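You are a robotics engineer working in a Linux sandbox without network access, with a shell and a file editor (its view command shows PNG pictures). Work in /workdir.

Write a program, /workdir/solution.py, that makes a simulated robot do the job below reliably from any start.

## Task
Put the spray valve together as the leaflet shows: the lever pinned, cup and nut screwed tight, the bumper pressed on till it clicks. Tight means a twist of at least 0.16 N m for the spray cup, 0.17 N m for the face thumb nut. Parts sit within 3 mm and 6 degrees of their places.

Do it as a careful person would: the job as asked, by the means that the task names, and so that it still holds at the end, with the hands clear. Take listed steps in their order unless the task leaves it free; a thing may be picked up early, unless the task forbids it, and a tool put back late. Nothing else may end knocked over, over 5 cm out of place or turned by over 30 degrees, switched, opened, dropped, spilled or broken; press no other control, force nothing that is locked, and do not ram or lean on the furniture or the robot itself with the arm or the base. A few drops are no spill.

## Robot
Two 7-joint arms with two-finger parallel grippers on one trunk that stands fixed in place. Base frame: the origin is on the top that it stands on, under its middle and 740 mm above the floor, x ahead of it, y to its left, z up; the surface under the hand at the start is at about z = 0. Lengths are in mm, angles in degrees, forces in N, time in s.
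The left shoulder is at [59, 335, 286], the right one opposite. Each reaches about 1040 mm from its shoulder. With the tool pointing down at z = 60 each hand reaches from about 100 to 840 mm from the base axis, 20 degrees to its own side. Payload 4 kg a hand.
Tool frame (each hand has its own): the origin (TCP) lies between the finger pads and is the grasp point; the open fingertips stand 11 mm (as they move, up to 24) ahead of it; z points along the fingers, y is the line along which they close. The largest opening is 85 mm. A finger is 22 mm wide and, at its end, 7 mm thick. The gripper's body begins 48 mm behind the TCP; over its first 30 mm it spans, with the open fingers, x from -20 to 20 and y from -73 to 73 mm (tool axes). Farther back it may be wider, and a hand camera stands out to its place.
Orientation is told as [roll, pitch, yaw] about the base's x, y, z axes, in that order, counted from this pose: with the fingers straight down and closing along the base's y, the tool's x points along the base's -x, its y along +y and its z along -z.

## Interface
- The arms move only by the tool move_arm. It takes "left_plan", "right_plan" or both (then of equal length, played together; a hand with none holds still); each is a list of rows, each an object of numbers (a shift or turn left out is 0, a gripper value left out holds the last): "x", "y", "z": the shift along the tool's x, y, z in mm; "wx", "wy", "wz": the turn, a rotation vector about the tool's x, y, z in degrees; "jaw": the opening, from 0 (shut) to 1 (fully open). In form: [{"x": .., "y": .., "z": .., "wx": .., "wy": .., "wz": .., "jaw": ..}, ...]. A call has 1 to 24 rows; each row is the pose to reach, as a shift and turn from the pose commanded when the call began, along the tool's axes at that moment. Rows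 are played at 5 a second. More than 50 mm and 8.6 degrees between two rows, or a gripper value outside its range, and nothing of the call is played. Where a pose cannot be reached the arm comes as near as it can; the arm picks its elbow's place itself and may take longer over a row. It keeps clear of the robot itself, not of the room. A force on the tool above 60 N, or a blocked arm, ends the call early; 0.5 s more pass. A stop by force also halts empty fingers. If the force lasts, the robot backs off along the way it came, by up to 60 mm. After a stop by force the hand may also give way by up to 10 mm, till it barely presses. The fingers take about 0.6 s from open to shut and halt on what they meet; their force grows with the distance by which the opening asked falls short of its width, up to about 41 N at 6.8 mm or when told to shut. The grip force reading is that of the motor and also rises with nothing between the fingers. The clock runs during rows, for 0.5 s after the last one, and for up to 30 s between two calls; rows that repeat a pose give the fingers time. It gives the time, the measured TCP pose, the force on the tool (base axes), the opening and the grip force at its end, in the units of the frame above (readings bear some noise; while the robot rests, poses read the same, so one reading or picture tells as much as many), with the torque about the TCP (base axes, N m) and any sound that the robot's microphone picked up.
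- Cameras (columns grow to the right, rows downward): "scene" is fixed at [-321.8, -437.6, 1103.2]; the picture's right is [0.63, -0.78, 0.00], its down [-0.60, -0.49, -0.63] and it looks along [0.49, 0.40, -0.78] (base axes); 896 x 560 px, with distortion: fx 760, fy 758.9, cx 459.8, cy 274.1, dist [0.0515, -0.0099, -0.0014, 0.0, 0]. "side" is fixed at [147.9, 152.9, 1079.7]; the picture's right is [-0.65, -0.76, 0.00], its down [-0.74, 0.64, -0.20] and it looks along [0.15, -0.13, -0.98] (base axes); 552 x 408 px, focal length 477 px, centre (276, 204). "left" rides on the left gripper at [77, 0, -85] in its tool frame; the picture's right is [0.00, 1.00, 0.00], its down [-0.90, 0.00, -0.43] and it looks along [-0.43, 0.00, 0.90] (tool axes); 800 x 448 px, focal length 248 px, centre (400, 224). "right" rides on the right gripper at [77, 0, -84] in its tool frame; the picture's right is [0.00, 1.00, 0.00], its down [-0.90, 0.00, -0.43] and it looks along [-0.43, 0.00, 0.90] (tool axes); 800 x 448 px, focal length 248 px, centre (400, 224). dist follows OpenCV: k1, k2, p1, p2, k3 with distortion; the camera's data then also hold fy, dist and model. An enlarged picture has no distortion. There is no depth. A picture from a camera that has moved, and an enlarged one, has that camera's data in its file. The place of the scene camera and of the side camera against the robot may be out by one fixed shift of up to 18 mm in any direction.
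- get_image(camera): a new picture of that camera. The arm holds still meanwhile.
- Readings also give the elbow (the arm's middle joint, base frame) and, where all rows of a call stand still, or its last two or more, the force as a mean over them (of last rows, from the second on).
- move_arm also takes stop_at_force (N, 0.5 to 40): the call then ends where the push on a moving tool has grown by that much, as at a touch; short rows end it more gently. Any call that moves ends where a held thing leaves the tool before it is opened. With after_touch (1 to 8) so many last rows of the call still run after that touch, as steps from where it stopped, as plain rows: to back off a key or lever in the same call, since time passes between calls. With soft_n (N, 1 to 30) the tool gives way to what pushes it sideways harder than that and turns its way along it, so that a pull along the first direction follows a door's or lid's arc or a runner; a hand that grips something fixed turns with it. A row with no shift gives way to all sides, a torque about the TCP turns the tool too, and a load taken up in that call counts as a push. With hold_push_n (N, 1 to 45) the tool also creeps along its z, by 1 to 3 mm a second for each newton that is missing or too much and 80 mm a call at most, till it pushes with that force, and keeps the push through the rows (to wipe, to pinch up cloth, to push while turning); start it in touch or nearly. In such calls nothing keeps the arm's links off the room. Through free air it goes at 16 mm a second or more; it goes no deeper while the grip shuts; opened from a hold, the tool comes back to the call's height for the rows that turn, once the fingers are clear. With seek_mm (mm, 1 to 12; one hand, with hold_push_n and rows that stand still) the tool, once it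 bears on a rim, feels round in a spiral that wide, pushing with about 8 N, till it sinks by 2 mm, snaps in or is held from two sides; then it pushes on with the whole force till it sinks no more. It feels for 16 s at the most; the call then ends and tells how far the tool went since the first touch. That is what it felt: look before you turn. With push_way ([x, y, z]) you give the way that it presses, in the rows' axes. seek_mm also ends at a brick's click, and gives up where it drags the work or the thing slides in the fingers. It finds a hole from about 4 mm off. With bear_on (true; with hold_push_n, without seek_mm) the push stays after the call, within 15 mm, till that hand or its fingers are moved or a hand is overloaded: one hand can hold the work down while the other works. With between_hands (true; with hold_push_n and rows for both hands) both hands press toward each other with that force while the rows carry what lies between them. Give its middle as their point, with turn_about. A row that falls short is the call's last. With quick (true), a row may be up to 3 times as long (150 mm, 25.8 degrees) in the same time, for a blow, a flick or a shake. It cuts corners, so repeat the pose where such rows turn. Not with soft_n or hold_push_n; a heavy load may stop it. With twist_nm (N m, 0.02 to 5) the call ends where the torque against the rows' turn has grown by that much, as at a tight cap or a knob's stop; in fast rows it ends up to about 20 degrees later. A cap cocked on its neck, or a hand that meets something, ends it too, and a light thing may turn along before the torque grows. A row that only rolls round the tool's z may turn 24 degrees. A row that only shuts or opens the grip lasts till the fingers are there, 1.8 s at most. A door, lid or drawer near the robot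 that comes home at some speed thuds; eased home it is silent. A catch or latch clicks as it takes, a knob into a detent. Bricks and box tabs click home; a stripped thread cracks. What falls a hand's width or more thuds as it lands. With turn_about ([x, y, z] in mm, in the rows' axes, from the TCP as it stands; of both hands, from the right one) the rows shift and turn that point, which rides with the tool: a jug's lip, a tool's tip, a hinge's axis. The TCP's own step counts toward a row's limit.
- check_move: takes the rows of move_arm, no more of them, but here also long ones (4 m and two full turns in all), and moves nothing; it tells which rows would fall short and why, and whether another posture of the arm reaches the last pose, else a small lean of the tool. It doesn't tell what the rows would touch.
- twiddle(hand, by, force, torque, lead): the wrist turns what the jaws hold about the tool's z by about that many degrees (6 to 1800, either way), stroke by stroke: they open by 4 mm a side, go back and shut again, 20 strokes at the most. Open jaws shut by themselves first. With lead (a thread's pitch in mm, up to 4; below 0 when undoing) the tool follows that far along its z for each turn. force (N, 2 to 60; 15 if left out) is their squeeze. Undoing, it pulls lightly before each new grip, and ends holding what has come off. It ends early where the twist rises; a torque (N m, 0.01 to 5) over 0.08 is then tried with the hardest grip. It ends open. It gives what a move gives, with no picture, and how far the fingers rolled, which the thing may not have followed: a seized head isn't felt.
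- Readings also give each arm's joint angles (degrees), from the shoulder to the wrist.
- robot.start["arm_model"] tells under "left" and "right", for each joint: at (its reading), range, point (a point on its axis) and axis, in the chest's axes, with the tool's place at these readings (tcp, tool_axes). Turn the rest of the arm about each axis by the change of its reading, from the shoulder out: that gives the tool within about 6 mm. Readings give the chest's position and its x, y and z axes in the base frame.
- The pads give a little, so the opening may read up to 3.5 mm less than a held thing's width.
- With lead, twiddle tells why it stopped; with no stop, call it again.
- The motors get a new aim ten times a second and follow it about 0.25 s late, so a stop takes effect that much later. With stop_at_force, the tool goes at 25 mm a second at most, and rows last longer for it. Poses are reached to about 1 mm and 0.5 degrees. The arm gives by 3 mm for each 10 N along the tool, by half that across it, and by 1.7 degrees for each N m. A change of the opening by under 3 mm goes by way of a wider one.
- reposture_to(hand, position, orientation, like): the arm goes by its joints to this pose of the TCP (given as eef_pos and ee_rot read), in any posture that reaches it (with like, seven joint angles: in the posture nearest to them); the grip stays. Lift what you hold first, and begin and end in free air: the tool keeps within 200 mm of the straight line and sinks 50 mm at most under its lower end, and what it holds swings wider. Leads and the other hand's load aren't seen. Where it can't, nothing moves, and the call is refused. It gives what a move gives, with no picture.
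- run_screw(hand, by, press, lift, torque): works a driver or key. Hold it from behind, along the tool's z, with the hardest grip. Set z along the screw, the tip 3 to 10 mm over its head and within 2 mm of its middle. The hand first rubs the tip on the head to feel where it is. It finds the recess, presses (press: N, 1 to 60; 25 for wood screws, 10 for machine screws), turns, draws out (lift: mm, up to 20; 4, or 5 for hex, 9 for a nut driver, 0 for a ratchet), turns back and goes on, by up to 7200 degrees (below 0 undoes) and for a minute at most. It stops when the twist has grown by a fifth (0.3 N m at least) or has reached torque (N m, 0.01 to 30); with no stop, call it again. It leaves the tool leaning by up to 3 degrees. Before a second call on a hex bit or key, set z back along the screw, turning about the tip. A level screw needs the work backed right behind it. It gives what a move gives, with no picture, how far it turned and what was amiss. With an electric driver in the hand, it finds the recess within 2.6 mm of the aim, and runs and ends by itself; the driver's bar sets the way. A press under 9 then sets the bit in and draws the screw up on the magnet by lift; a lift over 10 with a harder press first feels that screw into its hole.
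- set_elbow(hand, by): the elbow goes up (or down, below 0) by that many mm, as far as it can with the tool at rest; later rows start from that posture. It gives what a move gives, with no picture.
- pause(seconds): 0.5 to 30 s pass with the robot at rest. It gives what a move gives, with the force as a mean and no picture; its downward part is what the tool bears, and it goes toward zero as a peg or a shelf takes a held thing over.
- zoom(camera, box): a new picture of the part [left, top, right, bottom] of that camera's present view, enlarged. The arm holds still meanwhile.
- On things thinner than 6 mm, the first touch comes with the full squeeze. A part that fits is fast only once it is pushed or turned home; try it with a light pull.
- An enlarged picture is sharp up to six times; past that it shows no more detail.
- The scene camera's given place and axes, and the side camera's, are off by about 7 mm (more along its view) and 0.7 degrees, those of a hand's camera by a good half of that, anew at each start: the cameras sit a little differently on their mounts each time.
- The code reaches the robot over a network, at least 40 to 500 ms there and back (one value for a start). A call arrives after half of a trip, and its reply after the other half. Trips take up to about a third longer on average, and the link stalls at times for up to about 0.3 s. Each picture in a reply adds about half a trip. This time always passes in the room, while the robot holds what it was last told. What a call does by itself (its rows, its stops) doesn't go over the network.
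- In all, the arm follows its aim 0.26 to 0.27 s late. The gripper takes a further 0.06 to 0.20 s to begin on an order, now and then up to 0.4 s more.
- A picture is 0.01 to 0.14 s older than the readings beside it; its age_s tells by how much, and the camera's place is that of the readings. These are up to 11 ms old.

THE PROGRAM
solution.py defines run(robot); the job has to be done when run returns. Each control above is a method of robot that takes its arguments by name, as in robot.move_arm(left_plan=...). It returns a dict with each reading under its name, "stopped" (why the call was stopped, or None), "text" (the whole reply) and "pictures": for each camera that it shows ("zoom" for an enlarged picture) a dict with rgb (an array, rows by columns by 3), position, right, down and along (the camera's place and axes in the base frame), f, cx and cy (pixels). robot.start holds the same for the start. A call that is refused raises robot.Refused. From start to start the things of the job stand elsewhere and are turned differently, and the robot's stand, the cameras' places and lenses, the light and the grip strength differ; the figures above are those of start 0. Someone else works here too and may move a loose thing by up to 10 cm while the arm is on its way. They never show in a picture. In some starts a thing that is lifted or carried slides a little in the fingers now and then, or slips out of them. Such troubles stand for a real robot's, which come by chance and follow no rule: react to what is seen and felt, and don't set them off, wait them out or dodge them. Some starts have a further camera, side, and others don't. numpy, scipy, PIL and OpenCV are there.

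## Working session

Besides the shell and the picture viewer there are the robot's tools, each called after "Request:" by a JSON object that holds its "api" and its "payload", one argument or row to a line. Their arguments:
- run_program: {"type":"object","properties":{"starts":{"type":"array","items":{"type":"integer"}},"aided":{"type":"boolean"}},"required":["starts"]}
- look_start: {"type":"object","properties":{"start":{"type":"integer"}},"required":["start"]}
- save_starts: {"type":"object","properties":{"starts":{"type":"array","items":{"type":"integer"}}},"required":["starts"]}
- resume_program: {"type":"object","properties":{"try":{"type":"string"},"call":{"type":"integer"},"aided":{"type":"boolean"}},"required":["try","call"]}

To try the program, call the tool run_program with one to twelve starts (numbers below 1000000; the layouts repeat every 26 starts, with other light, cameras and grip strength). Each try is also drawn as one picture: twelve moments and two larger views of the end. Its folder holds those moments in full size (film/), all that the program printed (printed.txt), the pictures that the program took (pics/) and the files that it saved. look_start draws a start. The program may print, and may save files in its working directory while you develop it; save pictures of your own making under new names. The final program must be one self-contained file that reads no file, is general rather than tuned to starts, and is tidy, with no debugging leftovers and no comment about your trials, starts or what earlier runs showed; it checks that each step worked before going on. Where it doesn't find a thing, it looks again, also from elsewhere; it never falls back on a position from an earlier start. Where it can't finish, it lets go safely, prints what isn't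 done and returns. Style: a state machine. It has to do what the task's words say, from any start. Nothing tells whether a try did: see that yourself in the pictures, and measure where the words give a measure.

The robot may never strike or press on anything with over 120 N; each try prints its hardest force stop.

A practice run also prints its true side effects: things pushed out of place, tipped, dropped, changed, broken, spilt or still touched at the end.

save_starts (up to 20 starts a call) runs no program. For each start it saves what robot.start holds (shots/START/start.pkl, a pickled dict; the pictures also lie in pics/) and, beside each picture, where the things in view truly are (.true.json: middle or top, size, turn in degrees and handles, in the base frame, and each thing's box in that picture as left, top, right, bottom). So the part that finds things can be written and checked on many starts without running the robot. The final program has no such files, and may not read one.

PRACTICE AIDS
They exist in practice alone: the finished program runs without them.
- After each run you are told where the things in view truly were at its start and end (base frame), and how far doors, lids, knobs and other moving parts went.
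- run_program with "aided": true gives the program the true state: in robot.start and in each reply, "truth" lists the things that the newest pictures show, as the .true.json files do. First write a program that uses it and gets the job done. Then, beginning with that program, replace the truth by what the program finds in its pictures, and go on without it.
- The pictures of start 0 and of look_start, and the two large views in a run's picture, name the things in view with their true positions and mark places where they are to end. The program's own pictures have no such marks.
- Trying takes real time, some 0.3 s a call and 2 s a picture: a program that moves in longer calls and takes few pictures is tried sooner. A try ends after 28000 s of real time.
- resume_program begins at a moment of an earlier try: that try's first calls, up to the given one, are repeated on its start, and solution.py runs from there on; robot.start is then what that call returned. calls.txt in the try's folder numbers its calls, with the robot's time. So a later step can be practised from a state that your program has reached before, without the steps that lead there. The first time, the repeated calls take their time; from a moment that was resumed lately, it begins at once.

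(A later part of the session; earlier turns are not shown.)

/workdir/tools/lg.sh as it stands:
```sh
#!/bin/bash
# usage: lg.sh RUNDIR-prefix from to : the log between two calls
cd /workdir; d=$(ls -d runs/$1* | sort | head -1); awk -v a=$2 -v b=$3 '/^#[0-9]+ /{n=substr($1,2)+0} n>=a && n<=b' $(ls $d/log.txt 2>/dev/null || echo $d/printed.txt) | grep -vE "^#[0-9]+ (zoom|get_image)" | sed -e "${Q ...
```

Request:
{"api": "run_program", "payload": {
  "starts": [21,22,23,24,25,54,61,46],
  "aided": false
}}

```text
start 21: the program ran to its end; ended at 1112 s after 464 calls; force stops 0; side effects: none; picture: runs/060_start21/film.png
truly, at the start (base frame, mm): spray valve body middle [278.0, 75.0, 90.0], turned -23.0 degrees; hold-open ring middle [348.0, 397.0, 15.0], turned -91.0 degrees; valve cartridge middle [226.0, 282.0, 19.0], turned -1.0 degrees; squeeze lever middle [307.0, -179.0, 20.0], turned -90.0 degrees; pivot pin middle [234.0, 389.0, 18.0], turned -91.0 degrees; mesh strainer middle [414.0, 60.0, 7.0], turned 124.0 degrees; flow restrictor middle [184.0, 226.0, 9.0], turned -114.0 degrees; face gasket middle [330.0, -290.0, 15.0], turned -90.0 degrees; spray face middle [441.0, -273.0, 10.0], turned 13.0 degrees; spray cup middle [324.0, -58.0, 23.0], turned 175.0 degrees; face thumb nut middle [418.0, -5.0, 8.0], turned 91.0 degrees; rubber bumper middle [374.0, 256.0, 15.0], turned 57.0 degrees; spray valve leaflet middle [627.0, 114.0, 133.0], turned -90.0 degrees; grey parts tray middle [317.0, 338.0, 9.0], turned -91.0 degrees; grey parts tray middle [340.0, -235.0, 7.0], turned -90.0 degrees
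truly, at the end (base frame, mm): spray valve body middle [300.0, 120.0, 90.0], turned -4.0 degrees; hold-open ring middle [300.0, 119.0, 22.0], turned -130.0 degrees; valve cartridge middle [322.0, 118.0, 130.0], turned -131.0 degrees; squeeze lever middle [346.0, 117.0, 104.0], turned -4.0 degrees; pivot pin middle [338.0, 110.0, 158.0], turned -4.0 degrees; mesh strainer middle [301.0, 120.0, 163.0], turned 12.0 degrees; flow restrictor middle [300.0, 120.0, 175.0], turned 127.0 degrees; face gasket middle [301.0, 120.0, 190.0], turned -105.0 degrees; spray face middle [300.0, 119.0, 198.0], turned -20.0 degrees; spray cup middle [300.0, 120.0, 191.0], turned 135.0 degrees; face thumb nut middle [300.0, 120.0, 212.0], turned 11.0 degrees; rubber bumper middle [300.0, 120.0, 195.0], turned -18.0 degrees; grey parts tray middle [317.0, 338.0, 9.0], turned -91.0 degrees
The spray valve is put together.

start 22: the program ran to its end; ended at 1221 s after 538 calls; force stops 0; side effects: none; picture: runs/060_start22/film.png
truly, at the start (base frame, mm): spray valve body middle [333.0, -25.0, 90.0], turned -71.0 degrees; hold-open ring middle [408.0, 301.0, 15.0], turned -94.0 degrees; valve cartridge middle [279.0, 193.0, 19.0], turned -4.0 degrees; squeeze lever middle [358.0, -279.0, 20.0], turned -90.0 degrees; pivot pin middle [293.0, 299.0, 18.0], turned -94.0 degrees; mesh strainer middle [278.0, 364.0, 11.0], turned -125.0 degrees; flow restrictor middle [231.0, 315.0, 9.0], turned -88.0 degrees; face gasket middle [380.0, -390.0, 15.0], turned -90.0 degrees; spray face middle [386.0, -159.0, 6.0], turned 119.0 degrees; spray cup middle [196.0, -177.0, 23.0], turned -38.0 degrees; face thumb nut middle [307.0, -149.0, 8.0], turned 43.0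 degrees; rubber bumper middle [463.0, 20.0, 11.0], turned 86.0 degrees; grey parts tray middle [390.0, -335.0, 7.0], turned -90.0 degrees; grey parts tray middle [373.0, 243.0, 9.0], turned -94.0 degrees; spray valve leaflet middle [675.0, -40.0, 133.0], turned -90.0 degrees
truly, at the end (base frame, mm): spray valve body middle [319.0, 21.0, 90.0], turned 0.0 degrees; hold-open ring middle [320.0, 22.0, 22.0], turned -145.0 degrees; valve cartridge middle [342.0, 22.0, 130.0], turned 180.0 degrees; squeeze lever middle [366.0, 22.0, 104.0], turned 0.0 degrees; pivot pin middle [357.0, 15.0, 158.0], turned 0.0 degrees; mesh strainer middle [319.0, 21.0, 163.0], turned -95.0 degrees; flow restrictor middle [319.0, 22.0, 175.0], turned -105.0 degrees; face gasket middle [319.0, 22.0, 190.0], turned 8.0 degrees; spray face middle [320.0, 22.0, 198.0], turned 104.0 degrees; spray cup middle [319.0, 21.0, 191.0], turned 174.0 degrees; face thumb nut middle [319.0, 21.0, 212.0], turned -126.0 degrees; rubber bumper middle [319.0, 21.0, 195.0], turned -4.0 degrees; red tape gun middle [298.0, 660.0, 29.0], turned 0.0 degrees; grey parts tray middle [390.0, -335.0, 7.0], turned -90.0 degrees; grey parts tray middle [373.0, 243.0, 9.0], turned -94.0 degrees
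truly, parts that move: brown carton right bottom flap turns from 90 (shut) to 0 (open) degrees: -0 at the start, -0 to -0 on the way, -0 at the end
The spray valve is put together.

start 23: the program ran to its end; ended at 1263 s after 476 calls; force stops 0; side effects: none; picture: runs/060_start23/film.png
truly, at the start (base frame, mm): spray valve body middle [227.0, 96.0, 90.0], turned 145.0 degrees; hold-open ring middle [354.0, 506.0, 15.0], turned -94.0 degrees; valve cartridge middle [225.0, 397.0, 19.0], turned -4.0 degrees; squeeze lever middle [308.0, -129.0, 20.0], turned -90.0 degrees; pivot pin middle [239.0, 504.0, 18.0], turned -94.0 degrees; mesh strainer middle [187.0, 253.0, 7.0], turned 15.0 degrees; flow restrictor middle [428.0, 237.0, 5.0], turned -28.0 degrees; face gasket middle [330.0, -240.0, 15.0], turned -90.0 degrees; spray face middle [447.0, -25.0, 6.0], turned -112.0 degrees; spray cup middle [198.0, -130.0, 27.0], turned -102.0 degrees; face thumb nut middle [420.0, 52.0, 8.0], turned 177.0 degrees; rubber bumper middle [381.0, 393.0, 15.0], turned 25.0 degrees; grey parts tray middle [340.0, -185.0, 7.0], turned -90.0 degrees; spray valve leaflet middle [625.0, 110.0, 133.0], turned -90.0 degrees; grey parts tray middle [319.0, 448.0, 9.0], turned -94.0 degrees
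truly, at the end (base frame, mm): spray valve body middle [298.0, 159.0, 90.0], turned 0.0 degrees; hold-open ring middle [298.0, 159.0, 22.0], turned -129.0 degrees; valve cartridge middle [320.0, 159.0, 130.0], turned 163.0 degrees; squeeze lever middle [345.0, 159.0, 104.0], turned 0.0 degrees; pivot pin middle [336.0, 152.0, 158.0], turned 0.0 degrees; mesh strainer middle [298.0, 158.0, 163.0], turned -63.0 degrees; flow restrictor middle [299.0, 159.0, 175.0], turned -31.0 degrees; face gasket middle [298.0, 158.0, 190.0], turned -18.0 degrees; spray face middle [298.0, 159.0, 198.0], turned -107.0 degrees; spray cup middle [298.0, 159.0, 191.0], turned 118.0 degrees; face thumb nut middle [298.0, 159.0, 212.0], turned 147.0 degrees; rubber bumper middle [298.0, 159.0, 195.0], turned 54.0 degrees; grey parts tray middle [319.0, 448.0, 9.0], turned -94.0 degrees
truly, parts that move: brown carton right top flap turns from 90 (shut) to 0 (open) degrees: -0 at the start, -0 to -0 on the way, -0 at the end; brown carton right wall turns from 90 (shut) to 0 (open) degrees: 2 at the start, 2 to 2 on the way, 2 at the end
The spray valve is put together.

start 24: the program ran to its end; ended at 1033 s after 440 calls; force stops 0; side effects: none; picture: runs/060_start24/film.png
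truly, at the start (base frame, mm): spray valve body middle [321.0, 15.0, 90.0], turned 80.0 degrees; hold-open ring middle [394.0, 432.0, 15.0], turned -83.0 degrees; valve cartridge middle [289.0, 300.0, 19.0], turned 7.0 degrees; squeeze lever middle [358.0, -179.0, 20.0], turned -90.0 degrees; pivot pin middle [282.0, 407.0, 18.0], turned -83.0 degrees; mesh strainer middle [488.0, 341.0, 11.0], turned -15.0 degrees; flow restrictor middle [504.0, 419.0, 9.0], turned -73.0 degrees; face gasket middle [381.0, -290.0, 15.0], turned -90.0 degrees; spray face middle [447.0, 2.0, 6.0], turned -139.0 degrees; spray cup middle [205.0, -322.0, 24.0], turned 102.0 degrees; face thumb nut middle [510.0, -4.0, 8.0], turned 88.0 degrees; rubber bumper middle [462.0, 130.0, 11.0], turned 9.0 degrees; spray valve leaflet middle [675.0, 60.0, 133.0], turned -90.0 degrees; grey parts tray middle [391.0, -235.0, 7.0], turned -90.0 degrees; grey parts tray middle [371.0, 368.0, 9.0], turned -83.0 degrees
truly, at the end (base frame, mm): spray valve body middle [311.0, 48.0, 90.0], turned 0.0 degrees; hold-open ring middle [311.0, 47.0, 22.0], turned -128.0 degrees; valve cartridge middle [333.0, 48.0, 130.0], turned 174.0 degrees; squeeze lever middle [357.0, 48.0, 104.0], turned 0.0 degrees; pivot pin middle [349.0, 41.0, 158.0], turned 0.0 degrees; mesh strainer middle [311.0, 48.0, 163.0], turned -14.0 degrees; flow restrictor middle [310.0, 48.0, 175.0], turned -135.0 degrees; face gasket middle [310.0, 48.0, 190.0], turned -81.0 degrees; spray face middle [310.0, 48.0, 198.0], turned 148.0 degrees; spray cup middle [311.0, 48.0, 191.0], turned -168.0 degrees; face thumb nut middle [311.0, 48.0, 212.0], turned -63.0 degrees; rubber bumper middle [311.0, 48.0, 195.0], turned -70.0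 degrees; grey parts tray middle [371.0, 368.0, 9.0], turned -83.0 degrees; red tape gun middle [298.0, 760.0, 29.0], turned 0.0 degrees
truly, parts that move: brown carton right wall turns from 90 (shut) to 0 (open) degrees: 2 at the start, 2 to 2 on the way, 2 at the end
The spray valve is put together.

start 25: the program ran to its end; ended at 588 s after 240 calls; force stops 0; side effects: none; picture: runs/060_start25/film.png
truly, at the start (base frame, mm): spray valve body middle [460.0, 128.0, 90.0], turned 173.0 degrees; hold-open ring middle [403.0, 532.0, 15.0], turned -92.0 degrees; valve cartridge middle [278.0, 419.0, 19.0], turned -2.0 degrees; squeeze lever middle [357.0, -79.0, 20.0], turned -90.0 degrees; pivot pin middle [288.0, 526.0, 18.0], turned -92.0 degrees; mesh strainer middle [306.0, 193.0, 7.0], turned -90.0 degrees; flow restrictor middle [273.0, 135.0, 5.0], turned 173.0 degrees; face gasket middle [380.0, -190.0, 15.0], turned -90.0 degrees; spray face middle [493.0, -162.0, 10.0], turned 146.0 degrees; spray cup middle [312.0, -157.0, 27.0], turned -84.0 degrees; face thumb nut middle [243.0, -117.0, 12.0], turned -142.0 degrees; rubber bumper middle [362.0, 287.0, 11.0], turned -6.0 degrees; grey parts tray middle [390.0, -135.0, 7.0], turned -90.0 degrees; spray valve leaflet middle [675.0, 160.0, 133.0], turned -90.0 degrees
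truly, at the end (base frame, mm): spray valve body middle [397.0, 78.0, 90.0], turned 0.0 degrees; hold-open ring middle [396.0, 79.0, 22.0], turned -127.0 degrees; valve cartridge middle [424.0, 78.0, 130.0], turned 122.0 degrees; squeeze lever middle [357.0, -79.0, 20.0], turned -90.0 degrees; pivot pin middle [288.0, 526.0, 18.0], turned -92.0 degrees; mesh strainer middle [306.0, 193.0, 7.0], turned -90.0 degrees; flow restrictor middle [273.0, 135.0, 5.0], turned 173.0 degrees; face gasket middle [380.0, -190.0, 15.0], turned -90.0 degrees; spray face middle [493.0, -162.0, 10.0], turned 146.0 degrees; spray cup middle [312.0, -157.0, 27.0], turned -84.0 degrees; face thumb nut middle [243.0, -117.0, 12.0], turned -142.0 degrees; rubber bumper middle [362.0, 287.0, 11.0], turned -6.0 degrees; grey parts tray middle [370.0, 473.0, 9.0], turned -92.0 degrees
truly, parts that move: brown carton right wall turns from 90 (shut) to 0 (open) degrees: 2 at the start, 2 to 2 on the way, 2 at the end
Not done: hold-open ring, valve cartridge, pivot pin, squeez

start 54: the program ran to its end; ended at 1425 s after 634 calls; force stops 0; side effects: none; picture: runs/060_start54/film.png
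truly, at the start (base frame, mm): spray valve body middle [215.0, 94.0, 90.0], turned -95.0 degrees; hold-open ring middle [320.0, 415.0, 15.0], turned -90.0 degrees; valve cartridge middle [199.0, 298.0, 19.0], turned 0.0 degrees; squeeze lever middle [258.0, -179.0, 20.0], turned -90.0 degrees; pivot pin middle [206.0, 405.0, 18.0], turned -90.0 degrees; mesh strainer middle [-5.0, 287.0, 7.0], turned 33.0 degrees; flow restrictor middle [363.0, 256.0, 9.0], turned -132.0 degrees; face gasket middle [280.0, -290.0, 15.0], turned -90.0 degrees; spray face middle [379.0, 20.0, 6.0], turned -76.0 degrees; spray cup middle [230.0, -68.0, 23.0], turned -164.0 degrees; face thumb nut middle [373.0, -346.0, 12.0], turned 147.0 degrees; rubber bumper middle [363.0, 159.0, 11.0], turned -113.0 degrees; spray valve leaflet middle [573.0, 47.0, 133.0], turned -90.0 degrees; grey parts tray middle [290.0, 355.0, 9.0], turned -90.0 degrees; grey parts tray middle [290.0, -235.0, 7.0], turned -90.0 degrees
truly, at the end (base frame, mm): spray valve body middle [220.0, 139.0, 90.0], turned 0.0 degrees; hold-open ring middle [220.0, 140.0, 22.0], turned 123.0 degrees; valve cartridge middle [243.0, 139.0, 131.0], turned -90.0 degrees; squeeze lever middle [267.0, 139.0, 104.0], turned 0.0 degrees; pivot pin middle [258.0, 132.0, 158.0], turned 0.0 degrees; mesh strainer middle [220.0, 139.0, 163.0], turned -26.0 degrees; flow restrictor middle [221.0, 140.0, 175.0], turned -108.0 degrees; face gasket middle [221.0, 139.0, 190.0], turned -85.0 degrees; spray face middle [220.0, 139.0, 198.0], turned -73.0 degrees; spray cup middle [220.0, 139.0, 191.0], turned -25.0 degrees; face thumb nut middle [220.0, 139.0, 212.0], turned -90.0 degrees; rubber bumper middle [220.0, 139.0,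 195.0], turned -154.0 degrees; grey parts tray middle [290.0, 355.0, 9.0], turned -90.0 degrees
The spray valve is put together.

start 61: the program ran to its end; ended at 1220 s after 497 calls; force stops 0; side effects: none; picture: runs/060_start61/film.png
truly, at the start (base frame, mm): spray valve body middle [282.0, 35.0, 90.0], turned -48.0 degrees; hold-open ring middle [420.0, 365.0, 15.0], turned -90.0 degrees; valve cartridge middle [299.0, 248.0, 19.0], turned 0.0 degrees; squeeze lever middle [358.0, -229.0, 20.0], turned -90.0 degrees; pivot pin middle [306.0, 355.0, 18.0], turned -90.0 degrees; mesh strainer middle [503.0, 27.0, 7.0], turned -126.0 degrees; flow restrictor middle [408.0, 446.0, 5.0], turned 67.0 degrees; face gasket middle [380.0, -340.0, 15.0], turned -90.0 degrees; spray face middle [469.0, -44.0, 6.0], turned -84.0 degrees; spray cup middle [478.0, -345.0, 27.0], turned 101.0 degrees; face thumb nut middle [464.0, 83.0, 8.0], turned 167.0 degrees; rubber bumper middle [524.0, 386.0, 15.0], turned -133.0 degrees; grey parts tray middle [390.0, 305.0, 9.0], turned -90.0 degrees; spray valve leaflet middle [675.0, 10.0, 133.0], turned -90.0 degrees; grey parts tray middle [390.0, -285.0, 7.0], turned -90.0 degrees
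truly, at the end (base frame, mm): spray valve body middle [318.0, 61.0, 90.0], turned 0.0 degrees; hold-open ring middle [319.0, 60.0, 22.0], turned -124.0 degrees; valve cartridge middle [340.0, 61.0, 130.0], turned 153.0 degrees; squeeze lever middle [365.0, 61.0, 104.0], turned 0.0 degrees; pivot pin middle [356.0, 54.0, 158.0], turned 0.0 degrees; mesh strainer middle [319.0, 61.0, 163.0], turned 131.0 degrees; flow restrictor middle [318.0, 61.0, 175.0], turned -47.0 degrees; face gasket middle [318.0, 60.0, 190.0], turned 10.0 degrees; spray face middle [318.0, 61.0, 198.0], turned -50.0 degrees; spray cup middle [318.0, 61.0, 191.0], turned -55.0 degrees; face thumb nut middle [318.0, 61.0, 212.0], turned -64.0 degrees; rubber bumper middle [318.0, 61.0, 195.0], turned 47.0 degrees; red tape gun middle [298.0, 710.0, 29.0], turned 0.0 degrees; grey parts tray middle [390.0, 305.0, 9.0], turned -90.0 degrees; grey parts tray middle [390.0, -285.0, 7.0], turned -90.0 degrees
truly, parts that move: brown carton right wall turns from 90 (shut) to 0 (open) degrees: 2 at the start, 2 to 2 on the way, 2 at the end; brown carton back top flap turns from 90 (shut) to 0 (open) degrees: 0 at the start, 0 to 0 on the way, 0 at the end
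The spray valve is put together.

start 46: the program ran to its end; ended at 1160 s after 495 calls; force stops 0; side effects: none; picture: runs/060_start46/film.png
truly, at the start (base frame, mm): spray valve body middle [391.0, 54.0, 90.0], turned -79.0 degrees; hold-open ring middle [370.0, 415.0, 15.0], turned -90.0 degrees; valve cartridge middle [249.0, 298.0, 19.0], turned 0.0 degrees; squeeze lever middle [308.0, -179.0, 20.0], turned -90.0 degrees; pivot pin middle [256.0, 405.0, 18.0], turned -90.0 degrees; mesh strainer middle [183.0, 472.0, 11.0], turned 12.0 degrees; flow restrictor middle [316.0, 260.0, 9.0], turned -180.0 degrees; face gasket middle [330.0, -290.0, 15.0], turned -90.0 degrees; spray face middle [263.0, -308.0, 10.0], turned 135.0 degrees; spray cup middle [195.0, -228.0, 27.0], turned 68.0 degrees; face thumb nut middle [202.0, -313.0, 12.0], turned -56.0 degrees; rubber bumper middle [233.0, 193.0, 11.0], turned -44.0 degrees; grey parts tray middle [340.0, -235.0, 7.0], turned -90.0 degrees; spray valve leaflet middle [626.0, 86.0, 133.0], turned -90.0 degrees; grey parts tray middle [340.0, 355.0, 9.0], turned -90.0 degrees
truly, at the end (base frame, mm): spray valve body middle [360.0, 37.0, 90.0], turned 0.0 degrees; hold-open ring middle [360.0, 37.0, 22.0], turned -56.0 degrees; valve cartridge middle [382.0, 37.0, 130.0], turned -168.0 degrees; squeeze lever middle [407.0, 37.0, 104.0], turned 0.0 degrees; pivot pin middle [398.0, 30.0, 158.0], turned 0.0 degrees; mesh strainer middle [360.0, 37.0, 163.0], turned 42.0 degrees; flow restrictor middle [455.0, -61.0, 5.0], turned -29.0 degrees; face gasket middle [330.0, -290.0, 15.0], turned -90.0 degrees; spray face middle [263.0, -308.0, 10.0], turned 135.0 degrees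; spray cup middle [195.0, -228.0, 27.0], turned 68.0 degrees; face thumb nut middle [202.0, -313.0, 12.0], turned -56.0 degrees; rubber bumper middle [233.0, 193.0, 11.0], turned -44.0 degrees; grey parts tray middle [340.0, 355.0, 9.0], turned -90.0 degrees
Not done: hold-open ring, flow restrictor, spray cup, face g
```

```bash
cd /workdir; for r in runs/060_*; do echo == $r; awk '/^#[0-9]+ /{n=$1} /^In /{print n,$0}' $r/log.txt; grep NOTE $r/log.txt | tr '\n' ' ' | sed 's/NOTE //g; s/  */ /g'; echo; done
```

```text
== runs/060_start21
held [ 0.08 -0.7 -0. ] held [ 0.9 0.11 -0. ] held [-0.8 -0.06 -0. ] ring [ 0.74 1.39 -0. ] [ 1.39 1.4 -0. ] stra 0.6 1.2 rest 0.5 -0.9 cup 0.0 -0.5 gask 1.0 0.8 face 0.3 -0.6 nut 0.1 -0.4 bump 0.1 -0.7 ring [ 1.67 1.29 -0. ] [ 0.94 1.31 -0. ] 
== runs/060_start22
#112 In centre_ring: the ring lay 3.1 mm off
#134 In centre_ring: the ring lay 2.4 mm off
#157 In centre_ring: the ring lay 2.1 mm off
held [ 0.73 -0.23 -0. ] held [-2.25 0.21 -0. ] held [-0.38 -1.08 -0. ] ring [ 2.4 1.55 -0. ] [ 2.99 1.56 -0. ] held [-2.34 0.03 -0. ] held [-0.04 0.13 -0. ] ring [-1.77 1.98 -0. ] [-1.26 1.85 -0. ] held [-4.58 2.57 -0. ] held [ 0.35 0.18 -0. ] ring [-0.86 1.87 -0. ] [-0.85 1.88 -0. ] held [-1.64 2.67 -0. ] held [ 0.34 -0.1 -0. ] ring [-0.6 0.11 -0. ] [-0.61 0.08 -0. ] stra 0.9 3.3 rest 0.2 0.7 cup 0.0 -0.9 gask 0.8 -0.1 face 0.3 -0.2 nut 0.2 0.0 bump 0.4 0.2 ring [-0.85 0.13 -0. ] [-0.25 0.22 -0. ] 
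== runs/060_start23
held [ 0.17 1.77 -0. ] held [ 0.31 -0.14 -0. ] ring [ 0.57 0.6 -0. ] [ 1.38 0.7 -0. ] stra 0.2 0.7 rest 0.7 0.1 cup 0.0 -0.5 gask 0.9 -0.7 face 0.4 0.3 nut 0.1 -0.5 bump 0.2 -0.2 ring [ 1.49 -0.6 -0. ] [ 0.8 0.59 -0. ] 
== runs/060_start24
held [ 0.76 -0.87 -0. ] held [-0.26 -0.62 -0. ] ring [ 0.16 1.56 -0. ] [ 0.61 1.56 -0. ] stra 0.4 -2.0 rest 0.7 -1.1 cup 0.0 -0.5 gask 0.4 0.3 face 0.9 -0.5 nut 0.1 0.1 bump 0.2 -0.7 ring [ 0.1 1.54 -0. ] [ 0.67 1.57 -0. ] 
== runs/060_start25
#141 In push_home: the right hand finds no way to its goal
#155 In push_home: the right hand finds no way to its goal
#169 In push_home: the right hand finds no way to its goal
#183 In push_home: the right hand finds no way to its goal
#197 In push_home: the right hand finds no way to its goal
#211 In push_home: the right hand finds no way to its goal
#225 In push_home: the right hand finds no way to its goal
#239 In push_home: the right hand finds no way to its goal
held [-1.91 1.34 -0. ] held [ 1.62 0.82 -0. ] held [-0.37 0.14 -0. ] ring [ 0.69 0.4 -0. ] [ 1.6 0.48 -0. ] 
== runs/060_start46
#278 In drop_in: the flow restrictor does not go into its place
#307 In drop_in: the flow restrictor does not go into its place
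#336 In drop_in: the flow restrictor does not go into its place
#367 In drop_in: the flow restrictor does not go into its place
#398 In drop_in: the flow restrictor does not go into its place
#426 In drop_in: the flow restrictor does not go into its place
#454 In drop_in: the flow restrictor does not go into its place
#485 In drop_in: the flow restrictor does not go into its place
held [ 1.31 0.21 -0. ] held [-0.67 -1.04 -0. ] held [-0.04 0.54 -0. ] ring [ 0.02 0.61 -0. ] [ 0.43 -0.7 -0. ] stra 0.6 -1.4 
== runs/060_start54
#280 In drop_in: the right hand finds no way to its goal
#314 In drop_in: the right hand finds no way to its goal
held [ 0.69 0.27 -0. ] held [ 0.81 -0.66 -0. ] held [-0.8 0.17 -0. ] ring [ 0.65 -0.04 -0. ] [ 0.84 0.07 -0. ] stra 0.6 -1.3 rest 0.5 -0.6 cup 0.0 -0.9 gask 0.2 -0.7 face 0.2 0.1 nut 0.1 -1.1 bump 0.6 -0.9 ring [ 1.19 0.06 -0. ] [ 0.68 0.06 -0. ] 
== runs/060_start61
held [-0.51 0.16 -0. ] ring [-0.09 0.18 -0. ] [ 0.3 1.61 -0. ] stra 0.6 -0.2 rest 0.4 -0.3 cup 0.0 -0.2 gask 0.8 -0.5 face 0.6 -0.4 nut 0.1 -0.3 bump 0.1 -0.7 ring [-0.11 1.61 -0. ] [ 0.3 1.61 -0. ] 
```

```bash
cd /workdir; Q='s/zzz//' W=190 tools/lg.sh 060_start25 104 158
```

```text
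  SEE ring [104] sp=[20,20,0,0,0,0] sup=0.47 merit=0.47 moved=[-0.6,-0.1,0]/[0,0,0]
  SEE body [104] sp=[4,4,0,0,0,2] sup=0.57 merit=0.57 moved=[0.1,0.3,0]/[0,0,0.1]
#105 rp l  p=[397.5,78.4,273.7] r=[0,0,142] F=[-0.7,-1.2,1.2] w=12.2 q=[62,19,35,93,-11,72,12] t=218
  SEE ring [106] sp=[20,20,0,0,0,0] sup=0.66 merit=0.66 moved=[-1.5,0.3,0]/[0,0,0]
  SEE body [106] sp=[4,4,0,0,0,2] sup=0.69 merit=0.66 moved=[0.1,0.8,0]/[0,0,0.3]
NOTE ring [ 0.69  0.4  -0.  ] [ 1.6   0.48 -0.  ]
STATE insert_cartridge valve cartridge call=106 t=218 real=394 
  PLAN valve cartridge right cost=111 cam=88 open=34 tcp=[278.3,392.5,34.1]
#107 rp l  p=[359.3,490.0,375.9] r=[0,0,-180] F=[0.3,-0.8,0.3] w=12.2 q=[38,5,73,92,-5,86,36] t=222
#108 rp r  p=[401.8,-89.8,261.3] r=[-22,0,-180] F=[-0.6,0.3,0.5] w=54.5 q=[16,12,-5,106,-23,56,-8] t=225
#109 rp r  p=[274.5,310.0,282.1] r=[0,28,-92] F=[0.2,-0.4,-0.5] w=54.5 q=[46,40,-43,70,25,52,3] t=229
#110 rp r  p=[274.6,329.0,116.4] r=[0,28,-92] F=[0.1,-0.9,-0.3] w=54.5 q=[48,52,-37,80,37,32,-6] t=231
#111 mv r1  p=[274.9,328.7,116.3] r=[0,28,-92] F=[-0.3,0,0.6] w=33.6 q=[48,52,-37,80,37,32,-6] t=232
#113 rp r  p=[276.8,393.2,80.9] r=[0,28,-92] F=[0.2,0.2,0] w=33.6 q=[54,62,-36,65,37,36,-4] t=234
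  SEE cartridge [112, 114] sp=[6,6,4,0,0,10] sup=0.58 merit=0.53 moved=[-0.4,-0.3,-0.4]/[0,0,-0.4]
  SEE cartridge [112, 114] sp=[2,2,0,0,0,2] sup=0.57 merit=0.53 moved=[0,0,0]/[0,0,0]
  PLAN valve cartridge right cost=95 cam=88 open=34 tcp=[277.8,392.2,34.1]
#115 mv r8 sf4.0 p=[276.6,393.1,41.2] r=[0,28,-92] F=[0,-0.1,0.2] w=33.6 q=[55,64,-33,66,38,32,-5] t=238
#116 mv r5 sf4.0 p=[276.0,392.7,35.2] r=[0,28,-92] F=[-0.3,-0.3,0] w=33.6 q=[55,65,-33,66,38,31,-6] t=240
  SEE cartridge [117] sp=[2,2,0,0,0,0] sup=0.65 merit=0.62 moved=[0.1,0.2,0]/[0,0,0]
#118 mv r1  p=[277.2,392.0,34.1] r=[0,28,-92] F=[0.1,-0.2,0.7] w=33.6 q=[55,65,-33,66,38,31,-6] t=242
#119 mv r1  p=[276.2,392.5,34.2] r=[0,28,-92] F=[0.5,0.9,-0.6] w=33.6 q=[55,65,-33,66,38,31,-6] t=243
#120 mv r1  p=[276.4,392.4,34.0] r=[0,28,-92] F=[-0.4,-0.1,0.1] w=20.8 q=[55,65,-33,66,38,31,-6] t=244
#121 mv r3 sf8.0 p=[276.6,392.7,80.9] r=[0,28,-92] F=[0.2,0.8,-0.1] w=20.8 q=[55,61,-35,65,36,36,-4] t=247
#122 rp r  p=[275.7,373.9,246.1] r=[0,28,-92] F=[0.1,-0.1,-0.6] w=20.8 q=[53,49,-38,58,27,53,2] t=249
#123 rp r  p=[402.4,-90.9,261.0] r=[-22,0,-180] F=[0.2,0.1,-0.1] w=20.8 q=[14,12,-7,106,-23,56,-8] t=253
#124 rp r  p=[358.9,-489.6,376.0] r=[0,0,-180] F=[-0.7,-0.9,-0.3] w=20.8 q=[-16,4,13,90,-1,87,30] t=256
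#125 rp r  p=[493.1,78.4,145.5] r=[0,28,0] F=[0.1,0.2,0.7] w=20.8 q=[32,70,-18,24,-1,109,138] t=263
#126 rp l  p=[164.7,196.4,460.1] r=[0,0,136] F=[0.5,0.1,-0.2] w=12.2 q=[52,-18,0,93,0,106,-8] t=268
#127 rp l  p=[317.4,1.5,175.2] r=[-22,0,120] F=[0.4,-0.5,-0.2] w=12.2 q=[88,26,29,106,12,52,-10] t=272
  SEE body [128, 129] sp=[4,4,2,0,0,3] sup=0.58 merit=0.55 moved=[-0.5,-0.3,0]/[0,0,-0.1]
  SEE cartridge [130, 131] sp=[1,1,1,1,2,1] sup=0.49 merit=0.45 moved=[-0.2,0,0.1]/[-0.1,-0.2,-0.1]
  SEE cartridge [130, 131] sp=[5,1,5,2,6,2] sup=0.49 merit=0.46 moved=[-0.2,0,0.1]/[-0.8,-0.2,-0.1]
#132 rp l  p=[164.6,196.5,460.2] r=[0,0,136] F=[0,-1.1,0.8] w=12.2 q=[51,-18,0,93,0,106,-7] t=279
#133 rp l  p=[360.1,489.7,376.0] r=[0,0,180] F=[0.9,0.2,0.2] w=12.2 q=[36,5,72,92,-5,87,36] t=283
#134 mv r4 sf3.0 p=[470.2,79.0,145.1] r=[0,28,0] F=[-1.0,0.1,-1.6] w=20.8 q=[32,65,-16,35,-4,102,138] t=285
#135 mv r1  p=[470.3,78.9,145.8] r=[0,28,0] F=[0.5,-0.4,0.5] w=20.8 q=[32,65,-16,35,-4,102,138] t=286
#136 mv r1  p=[469.6,77.8,145.9] r=[0,28,0] F=[0.4,-0.1,-0.5] w=20.8 q=[32,65,-16,35,-4,102,138] t=287
#137 mv r1  p=[468.9,79.0,146.2] r=[0,28,0] F=[0.1,0,-0.2] w=20.8 q=[32,65,-16,35,-4,102,138] t=289
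#138 mv r20 sf3.0 p=[450.0,78.1,146.7] r=[0,28,0] F=[0.4,0.8,-0.7] w=20.8 q=[32,62,-17,42,-4,98,137] t=294
#139 mv r2  p=[450.0,78.1,146.7] r=[0,28,0] F=[-0.6,0,0.1] w=30.7 q=[32,62,-17,42,-4,98,137] t=295
#140 mv r3  p=[480.2,77.3,146.3] r=[0,28,0] F=[-0.5,-0.2,0.3] w=30.7 q=[32,67,-16,31,-3,105,138] t=297
#141 mv r1 sf8.0 p=[487.8,77.4,144.4] r=[0,32,0] F=[-0.1,-0.1,0] w=30.7 q=[32,76,-24,14,1,117,137] t=298
    TEXT: right hand out of reach, approached as far as the arm can: row 1 (row 1: joint 6 at its end (1 is at the shoulder); short by 5.0 mm and 2.0 degrees)
STATE push_home valve cartridge call=141 t=298 real=567 
In push_home: the right hand finds no way to its goal
STATE recover valve cartridge call=141 t=298 real=567 
#142 rp r  p=[359.2,-489.6,376.0] r=[0,0,-180] F=[0.2,0.6,1.3] w=30.7 q=[-26,3,3,90,0,86,29] t=304
STATE survey valve cartridge call=142 t=304 real=575 
#143 rp l  p=[300.1,229.8,469.7] r=[0,0,0] F=[-0.6,0.1,0.3] w=12.2 q=[81,-11,45,83,8,105,145] t=311
#149 rp r  p=[298.8,-229.8,470.1] r=[0,0,0] F=[-0.2,-0.9,-0.7] w=30.7 q=[81,-12,44,84,8,104,145] t=321
  FIND mesh strainer 0.30 [308,193,7] truth None
STATE stand_body valve body call=154 t=321 real=615 
STATE push_home valve cartridge call=154 t=321 real=618 
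#155 rp l  p=[360.4,490.1,375.8] r=[0,0,180] F=[-0.4,0.1,-0.3] w=12.2 q=[38,6,74,92,-6,87,37] t=339
In push_home: the right hand finds no way to its goal
STATE recover valve cartridge call=155 t=339 real=628 
#156 rp r  p=[359.4,-489.8,376.0] r=[0,0,-180] F=[-0.5,0.2,0.2] w=30.7 q=[39,5,74,92,-5,87,36] t=346
STATE survey valve cartridge call=156 t=346 real=636 
#157 rp l  p=[299.7,230.0,470.8] r=[0,0,0] F=[0.2,-0.2,0.1] w=12.2 q=[80,-11,44,83,8,105,146] t=352
```

```bash
cd /workdir; W=210 tools/lg.sh 060_start46 236 308
```

```text
  SEE strainer [236, 237] sp=[1,1,1,1,2,1] sup=0.61 merit=0.47 moved=[0.4,0.1,0.3]/[-0.1,0.1,0]
  SEE strainer [236, 237] sp=[5,1,5,2,6,2] sup=0.61 merit=0.47 moved=[0.3,0.2,0.2]/[0.4,0.1,0]
#238 rp r  p=[359.9,-490.7,376.2] r=[0,0,180] F=[0.5,0.3,0] w=24.1 t=436
#239 mv l3  p=[358.9,37.2,246.0] r=[0,0,-150] F=[0.1,0,-1.2] w=12.7 t=437
#240 mv l6 sf3.0 p=[359.1,37.2,215.0] r=[0,0,-150] F=[1.2,-1.0,0.6] w=12.7 t=439
#241 mv l1  p=[359.2,36.3,215.0] r=[0,0,-150] F=[0.3,0.1,0.2] w=12.7 t=440
#242 mv l1  p=[360.6,36.7,215.1] r=[0,0,-150] F=[-0.2,0.9,-0.3] w=12.7 t=441
#243 mv l1  p=[359.1,37.5,215.0] r=[0,0,-150] F=[-0.1,-0.8,-0.2] w=12.7 t=442
#244 mv l20 sf3.0 p=[359.6,37.0,204.3] r=[0,0,-150] F=[0,-0.2,0.1] w=12.7 t=444 STOP: row 10 force
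#245 mv l2  p=[359.4,36.9,204.2] r=[0,0,-150] F=[-0.5,-0.9,0.6] w=22.8 t=445
#246 mv l3 sf8.0 p=[359.1,36.4,256.4] r=[0,0,-150] F=[0.1,-0.3,-0.9] w=22.8 t=448
STATE check_seat mesh strainer call=246 t=448 real=1157 
#247 rp l  p=[302.9,4.0,279.5] r=[0,0,-150] F=[-1.1,0.9,-0.5] w=22.8 t=449
#249 rp l  p=[360.0,36.8,243.9] r=[0,0,-150] F=[0.2,0,1.1] w=22.8 t=451
  SEE body [248, 250] sp=[4,4,2,0,0,3] sup=0.69 merit=0.65 moved=[0.4,-0.2,0]/[0,0,0.4]
  SEE strainer [248, 250] sp=[1,1,4,0,0,0] sup=0.56 merit=0.32 moved=[-0.2,0.5,-2.3]/[0,0,0]
NOTE stra 0.6 -1.4
STATE drop_in flow restrictor call=250 t=451 real=1184 
  PLAN flow restrictor right cost=36 cam=-120 open=29 tcp=[316.1,261.6,32.8]
#251 rp l  p=[360.3,490.2,375.7] r=[0,0,-180] F=[0.2,0.1,-0.3] w=22.8 t=458
#252 rp r  p=[233.5,-115.2,278.8] r=[22,0,-40] F=[-0.3,-0.5,0.6] w=24.1 t=462
#253 rp r  p=[348.2,316.9,104.8] r=[0,0,60] F=[-0.3,-0.2,0] w=24.1 t=470
#254 mv r1  p=[348.2,316.9,104.9] r=[0,0,60] F=[-0.1,0.4,0.1] w=28.7 t=471
#256 rp r  p=[316.2,261.2,70.1] r=[0,0,60] F=[0.1,0,-0.7] w=28.7 t=474
  SEE restrictor [255, 257] sp=[6,6,4,0,0,0] sup=0.67 merit=0.67 moved=[-0.2,-0.6,-2.6]/[0,0,0]
  PLAN flow restrictor right cost=17 cam=-120 open=29 tcp=[315.9,261.1,30.2]
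#258 rp r  p=[316.6,261.2,67.1] r=[0,0,60] F=[0.3,0,0.4] w=28.7 t=475
#259 mv r6 sf4.0 p=[317.0,260.8,38.3] r=[0,0,60] F=[-0.6,0.7,-0.6] w=28.7 t=477
#260 mv r6 sf4.0 p=[317.0,260.1,30.2] r=[0,0,60] F=[0.4,-0.4,0] w=28.7 t=479
  SEE restrictor [261] sp=[2,2,0,0,0,0] sup=0.63 merit=0.63 moved=[0.6,1.2,0]/[0,0,0]
#262 mv r1  p=[315.7,261.2,31.4] r=[0,0,60] F=[0,-0.3,-0.2] w=28.7 t=480
#263 mv r1  p=[316.1,260.0,30.4] r=[0,0,60] F=[-0.2,0.2,0.1] w=28.7 t=481
#264 mv r1  p=[316.1,260.0,30.5] r=[0,0,60] F=[-0.6,0.3,0] w=13.0 t=482
#265 mv r2 sf8.0 p=[315.8,259.7,67.2] r=[0,0,60] F=[0.1,0.4,-0.7] w=13.0 t=484
#266 rp r  p=[385.9,50.4,253.6] r=[0,0,30] F=[0.8,-0.6,0] w=13.0 t=487
#267 rp l  p=[486.3,186.8,274.7] r=[22,0,140] F=[-0.7,-0.1,0.1] w=22.8 t=489
  SEE body [268, 269] sp=[4,4,2,0,0,3] sup=0.61 merit=0.53 moved=[-0.1,0.5,0.6]/[0,0,-0.3]
  SEE restrictor [270, 271] sp=[1,1,1,1,2,1] sup=0.43 merit=0.35 moved=[0.8,0.5,0.6]/[-0.1,2.0,0]
  SEE restrictor [270, 271] sp=[5,1,5,2,6,2] sup=0.52 merit=0.42 moved=[-0.2,-0.3,2.3]/[-0.4,2.5,0]
#272 rp l  p=[359.1,490.0,376.4] r=[0,0,-180] F=[0,-0.4,-0.5] w=22.8 t=493
#273 mv r3  p=[360.9,36.4,242.5] r=[0,2,30] F=[0.1,-0.4,-0.4] w=13.0 t=494
#274 mv r6 sf3.0 p=[361.2,37.1,209.8] r=[0,2,30] F=[0,-0.8,0.3] w=13.0 t=496
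#275 mv r10 sf3.0 p=[361.2,37.1,204.6] r=[0,2,30] F=[-0.1,0.2,0.1] w=13.0 t=498 STOP: row 6 force
#276 mv r5 hold_push=6.0 push_way=[0,0,1.0] seek_mm=3.0 p=[361.5,37.0,204.5] r=[0,2,31] F=[-1.4,-0.1,0.3] w=13.0 t=509 STOP: stopped in row 5 (right hand): it sank and bears again, or is held from two sides
    TEXT: the right tool went since the first touch: [0.1, -0.4, 0]
#277 mv r5 hold_push=6.0 push_way=[0,0,1.0] seek_mm=3.0 p=[361.5,38.0,204.5] r=[0,2,30] F=[-7.7,-2.7,7.4] w=13.0 t=526
    TEXT: the right tool went since the first touch: [-0.2, 0.7, 0]
#278 mv r5 hold_push=6.0 push_way=[0,0,1.0] seek_mm=3.0 p=[359.5,37.8,204.5] r=[-1,0,30] F=[-0.2,0.1,2.1] w=13.0 t=543
    TEXT: the right tool went since the first touch: [-1.8, 0.2, 0]
In drop_in: the flow restrictor does not go into its place
STATE recover flow restrictor call=278 t=543 real=1441 
#279 mv r3 sf8.0 p=[361.2,37.3,251.0] r=[0,3,30] F=[1.3,-0.2,0.7] w=13.0 t=545
#280 rp r  p=[360.9,-491.0,376.2] r=[0,0,-180] F=[0.2,0.8,0.3] w=13.0 t=552
STATE survey flow restrictor call=280 t=552 real=1458 
#281 rp l  p=[300.2,229.4,470.3] r=[0,0,0] F=[0.1,0.2,0] w=22.8 t=559
#287 rp r  p=[300.6,-231.0,470.0] r=[0,0,0] F=[0.2,0,0] w=13.0 t=566
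STATE drop_in flow restrictor call=292 t=566 real=1554 
#293 rp l  p=[359.8,489.2,375.9] r=[0,0,180] F=[-0.7,-0.6,-0.4] w=22.8 t=577
#294 rp r  p=[386.7,52.1,251.8] r=[0,2,30] F=[-0.1,0.2,-0.6] w=13.0 t=581
#295 rp l  p=[486.8,187.7,274.7] r=[22,0,140] F=[-0.1,0,-0.4] w=22.8 t=584
  SEE body [296, 297] sp=[4,4,2,0,0,3] sup=0.67 merit=0.61 moved=[0.2,0.1,0.4]/[0,0,0.2]
  SEE restrictor [298, 299] sp=[1,1,1,1,2,1] sup=0.55 merit=0.44 moved=[-0.1,0,0.2]/[0,0.2,0]
  SEE restrictor [298, 299] sp=[5,1,5,2,6,2] sup=0.56 merit=0.44 moved=[-0.1,0,0.2]/[0.1,0.2,0]
#300 rp l  p=[359.7,489.7,375.1] r=[0,0,180] F=[0.1,0,0.7] w=22.8 t=589
#301 mv r3  p=[361.6,36.5,241.4] r=[0,2,30] F=[-0.4,0,0] w=13.0 t=590
#302 mv r6 sf3.0 p=[360.8,37.2,209.7] r=[0,3,30] F=[0.1,0.4,0.2] w=13.0 t=592
#303 mv r1  p=[360.9,37.2,209.8] r=[0,2,30] F=[0.1,0.1,-0.1] w=13.0 t=593
#304 mv r10 sf3.0 p=[360.9,37.6,204.4] r=[0,3,30] F=[0.2,-0.1,-0.5] w=13.0 t=595 STOP: row 6 force
#305 mv r5 hold_push=6.0 push_way=[0,0,1.0] seek_mm=3.0 p=[360.4,38.1,204.5] r=[-1,2,30] F=[-0.3,-0.3,2.1] w=13.0 t=604 STOP: stopped in row 5 (right hand): it sank and bears again, or is held from two sides
    TEXT: the right tool went since the first touch: [-0.7, 0.3, 0]
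#306 mv r5 hold_push=6.0 push_way=[0,0,1.0] seek_mm=3.0 p=[359.7,37.9,204.4] r=[-1,2,30] F=[-0.4,0.4,1.5] w=13.0 t=612 STOP: stopped in row 5 (right hand): it sank and bears again, or is held from two sides
    TEXT: the right tool went since the first touch: [-0.7, -0.2, 0.1]
#307 mv r5 hold_push=6.0 push_way=[0,0,1.0] seek_mm=3.0 p=[360.1,38.1,204.3] r=[-1,2,30] F=[-0.5,-1.2,0.6] w=13.0 t=623 STOP: stopped in row 5 (right hand): it sank and bears again, or is held from two sides
    TEXT: the right tool went since the first touch: [0.3, 0.3, 0]
In drop_in: the flow restrictor does not go into its place
STATE recover flow restrictor call=307 t=623 real=1684 
#308 mv r3 sf8.0 p=[361.2,37.9,251.8] r=[-1,3,30] F=[-0.1,0.3,-0.1] w=13.0 t=626
```

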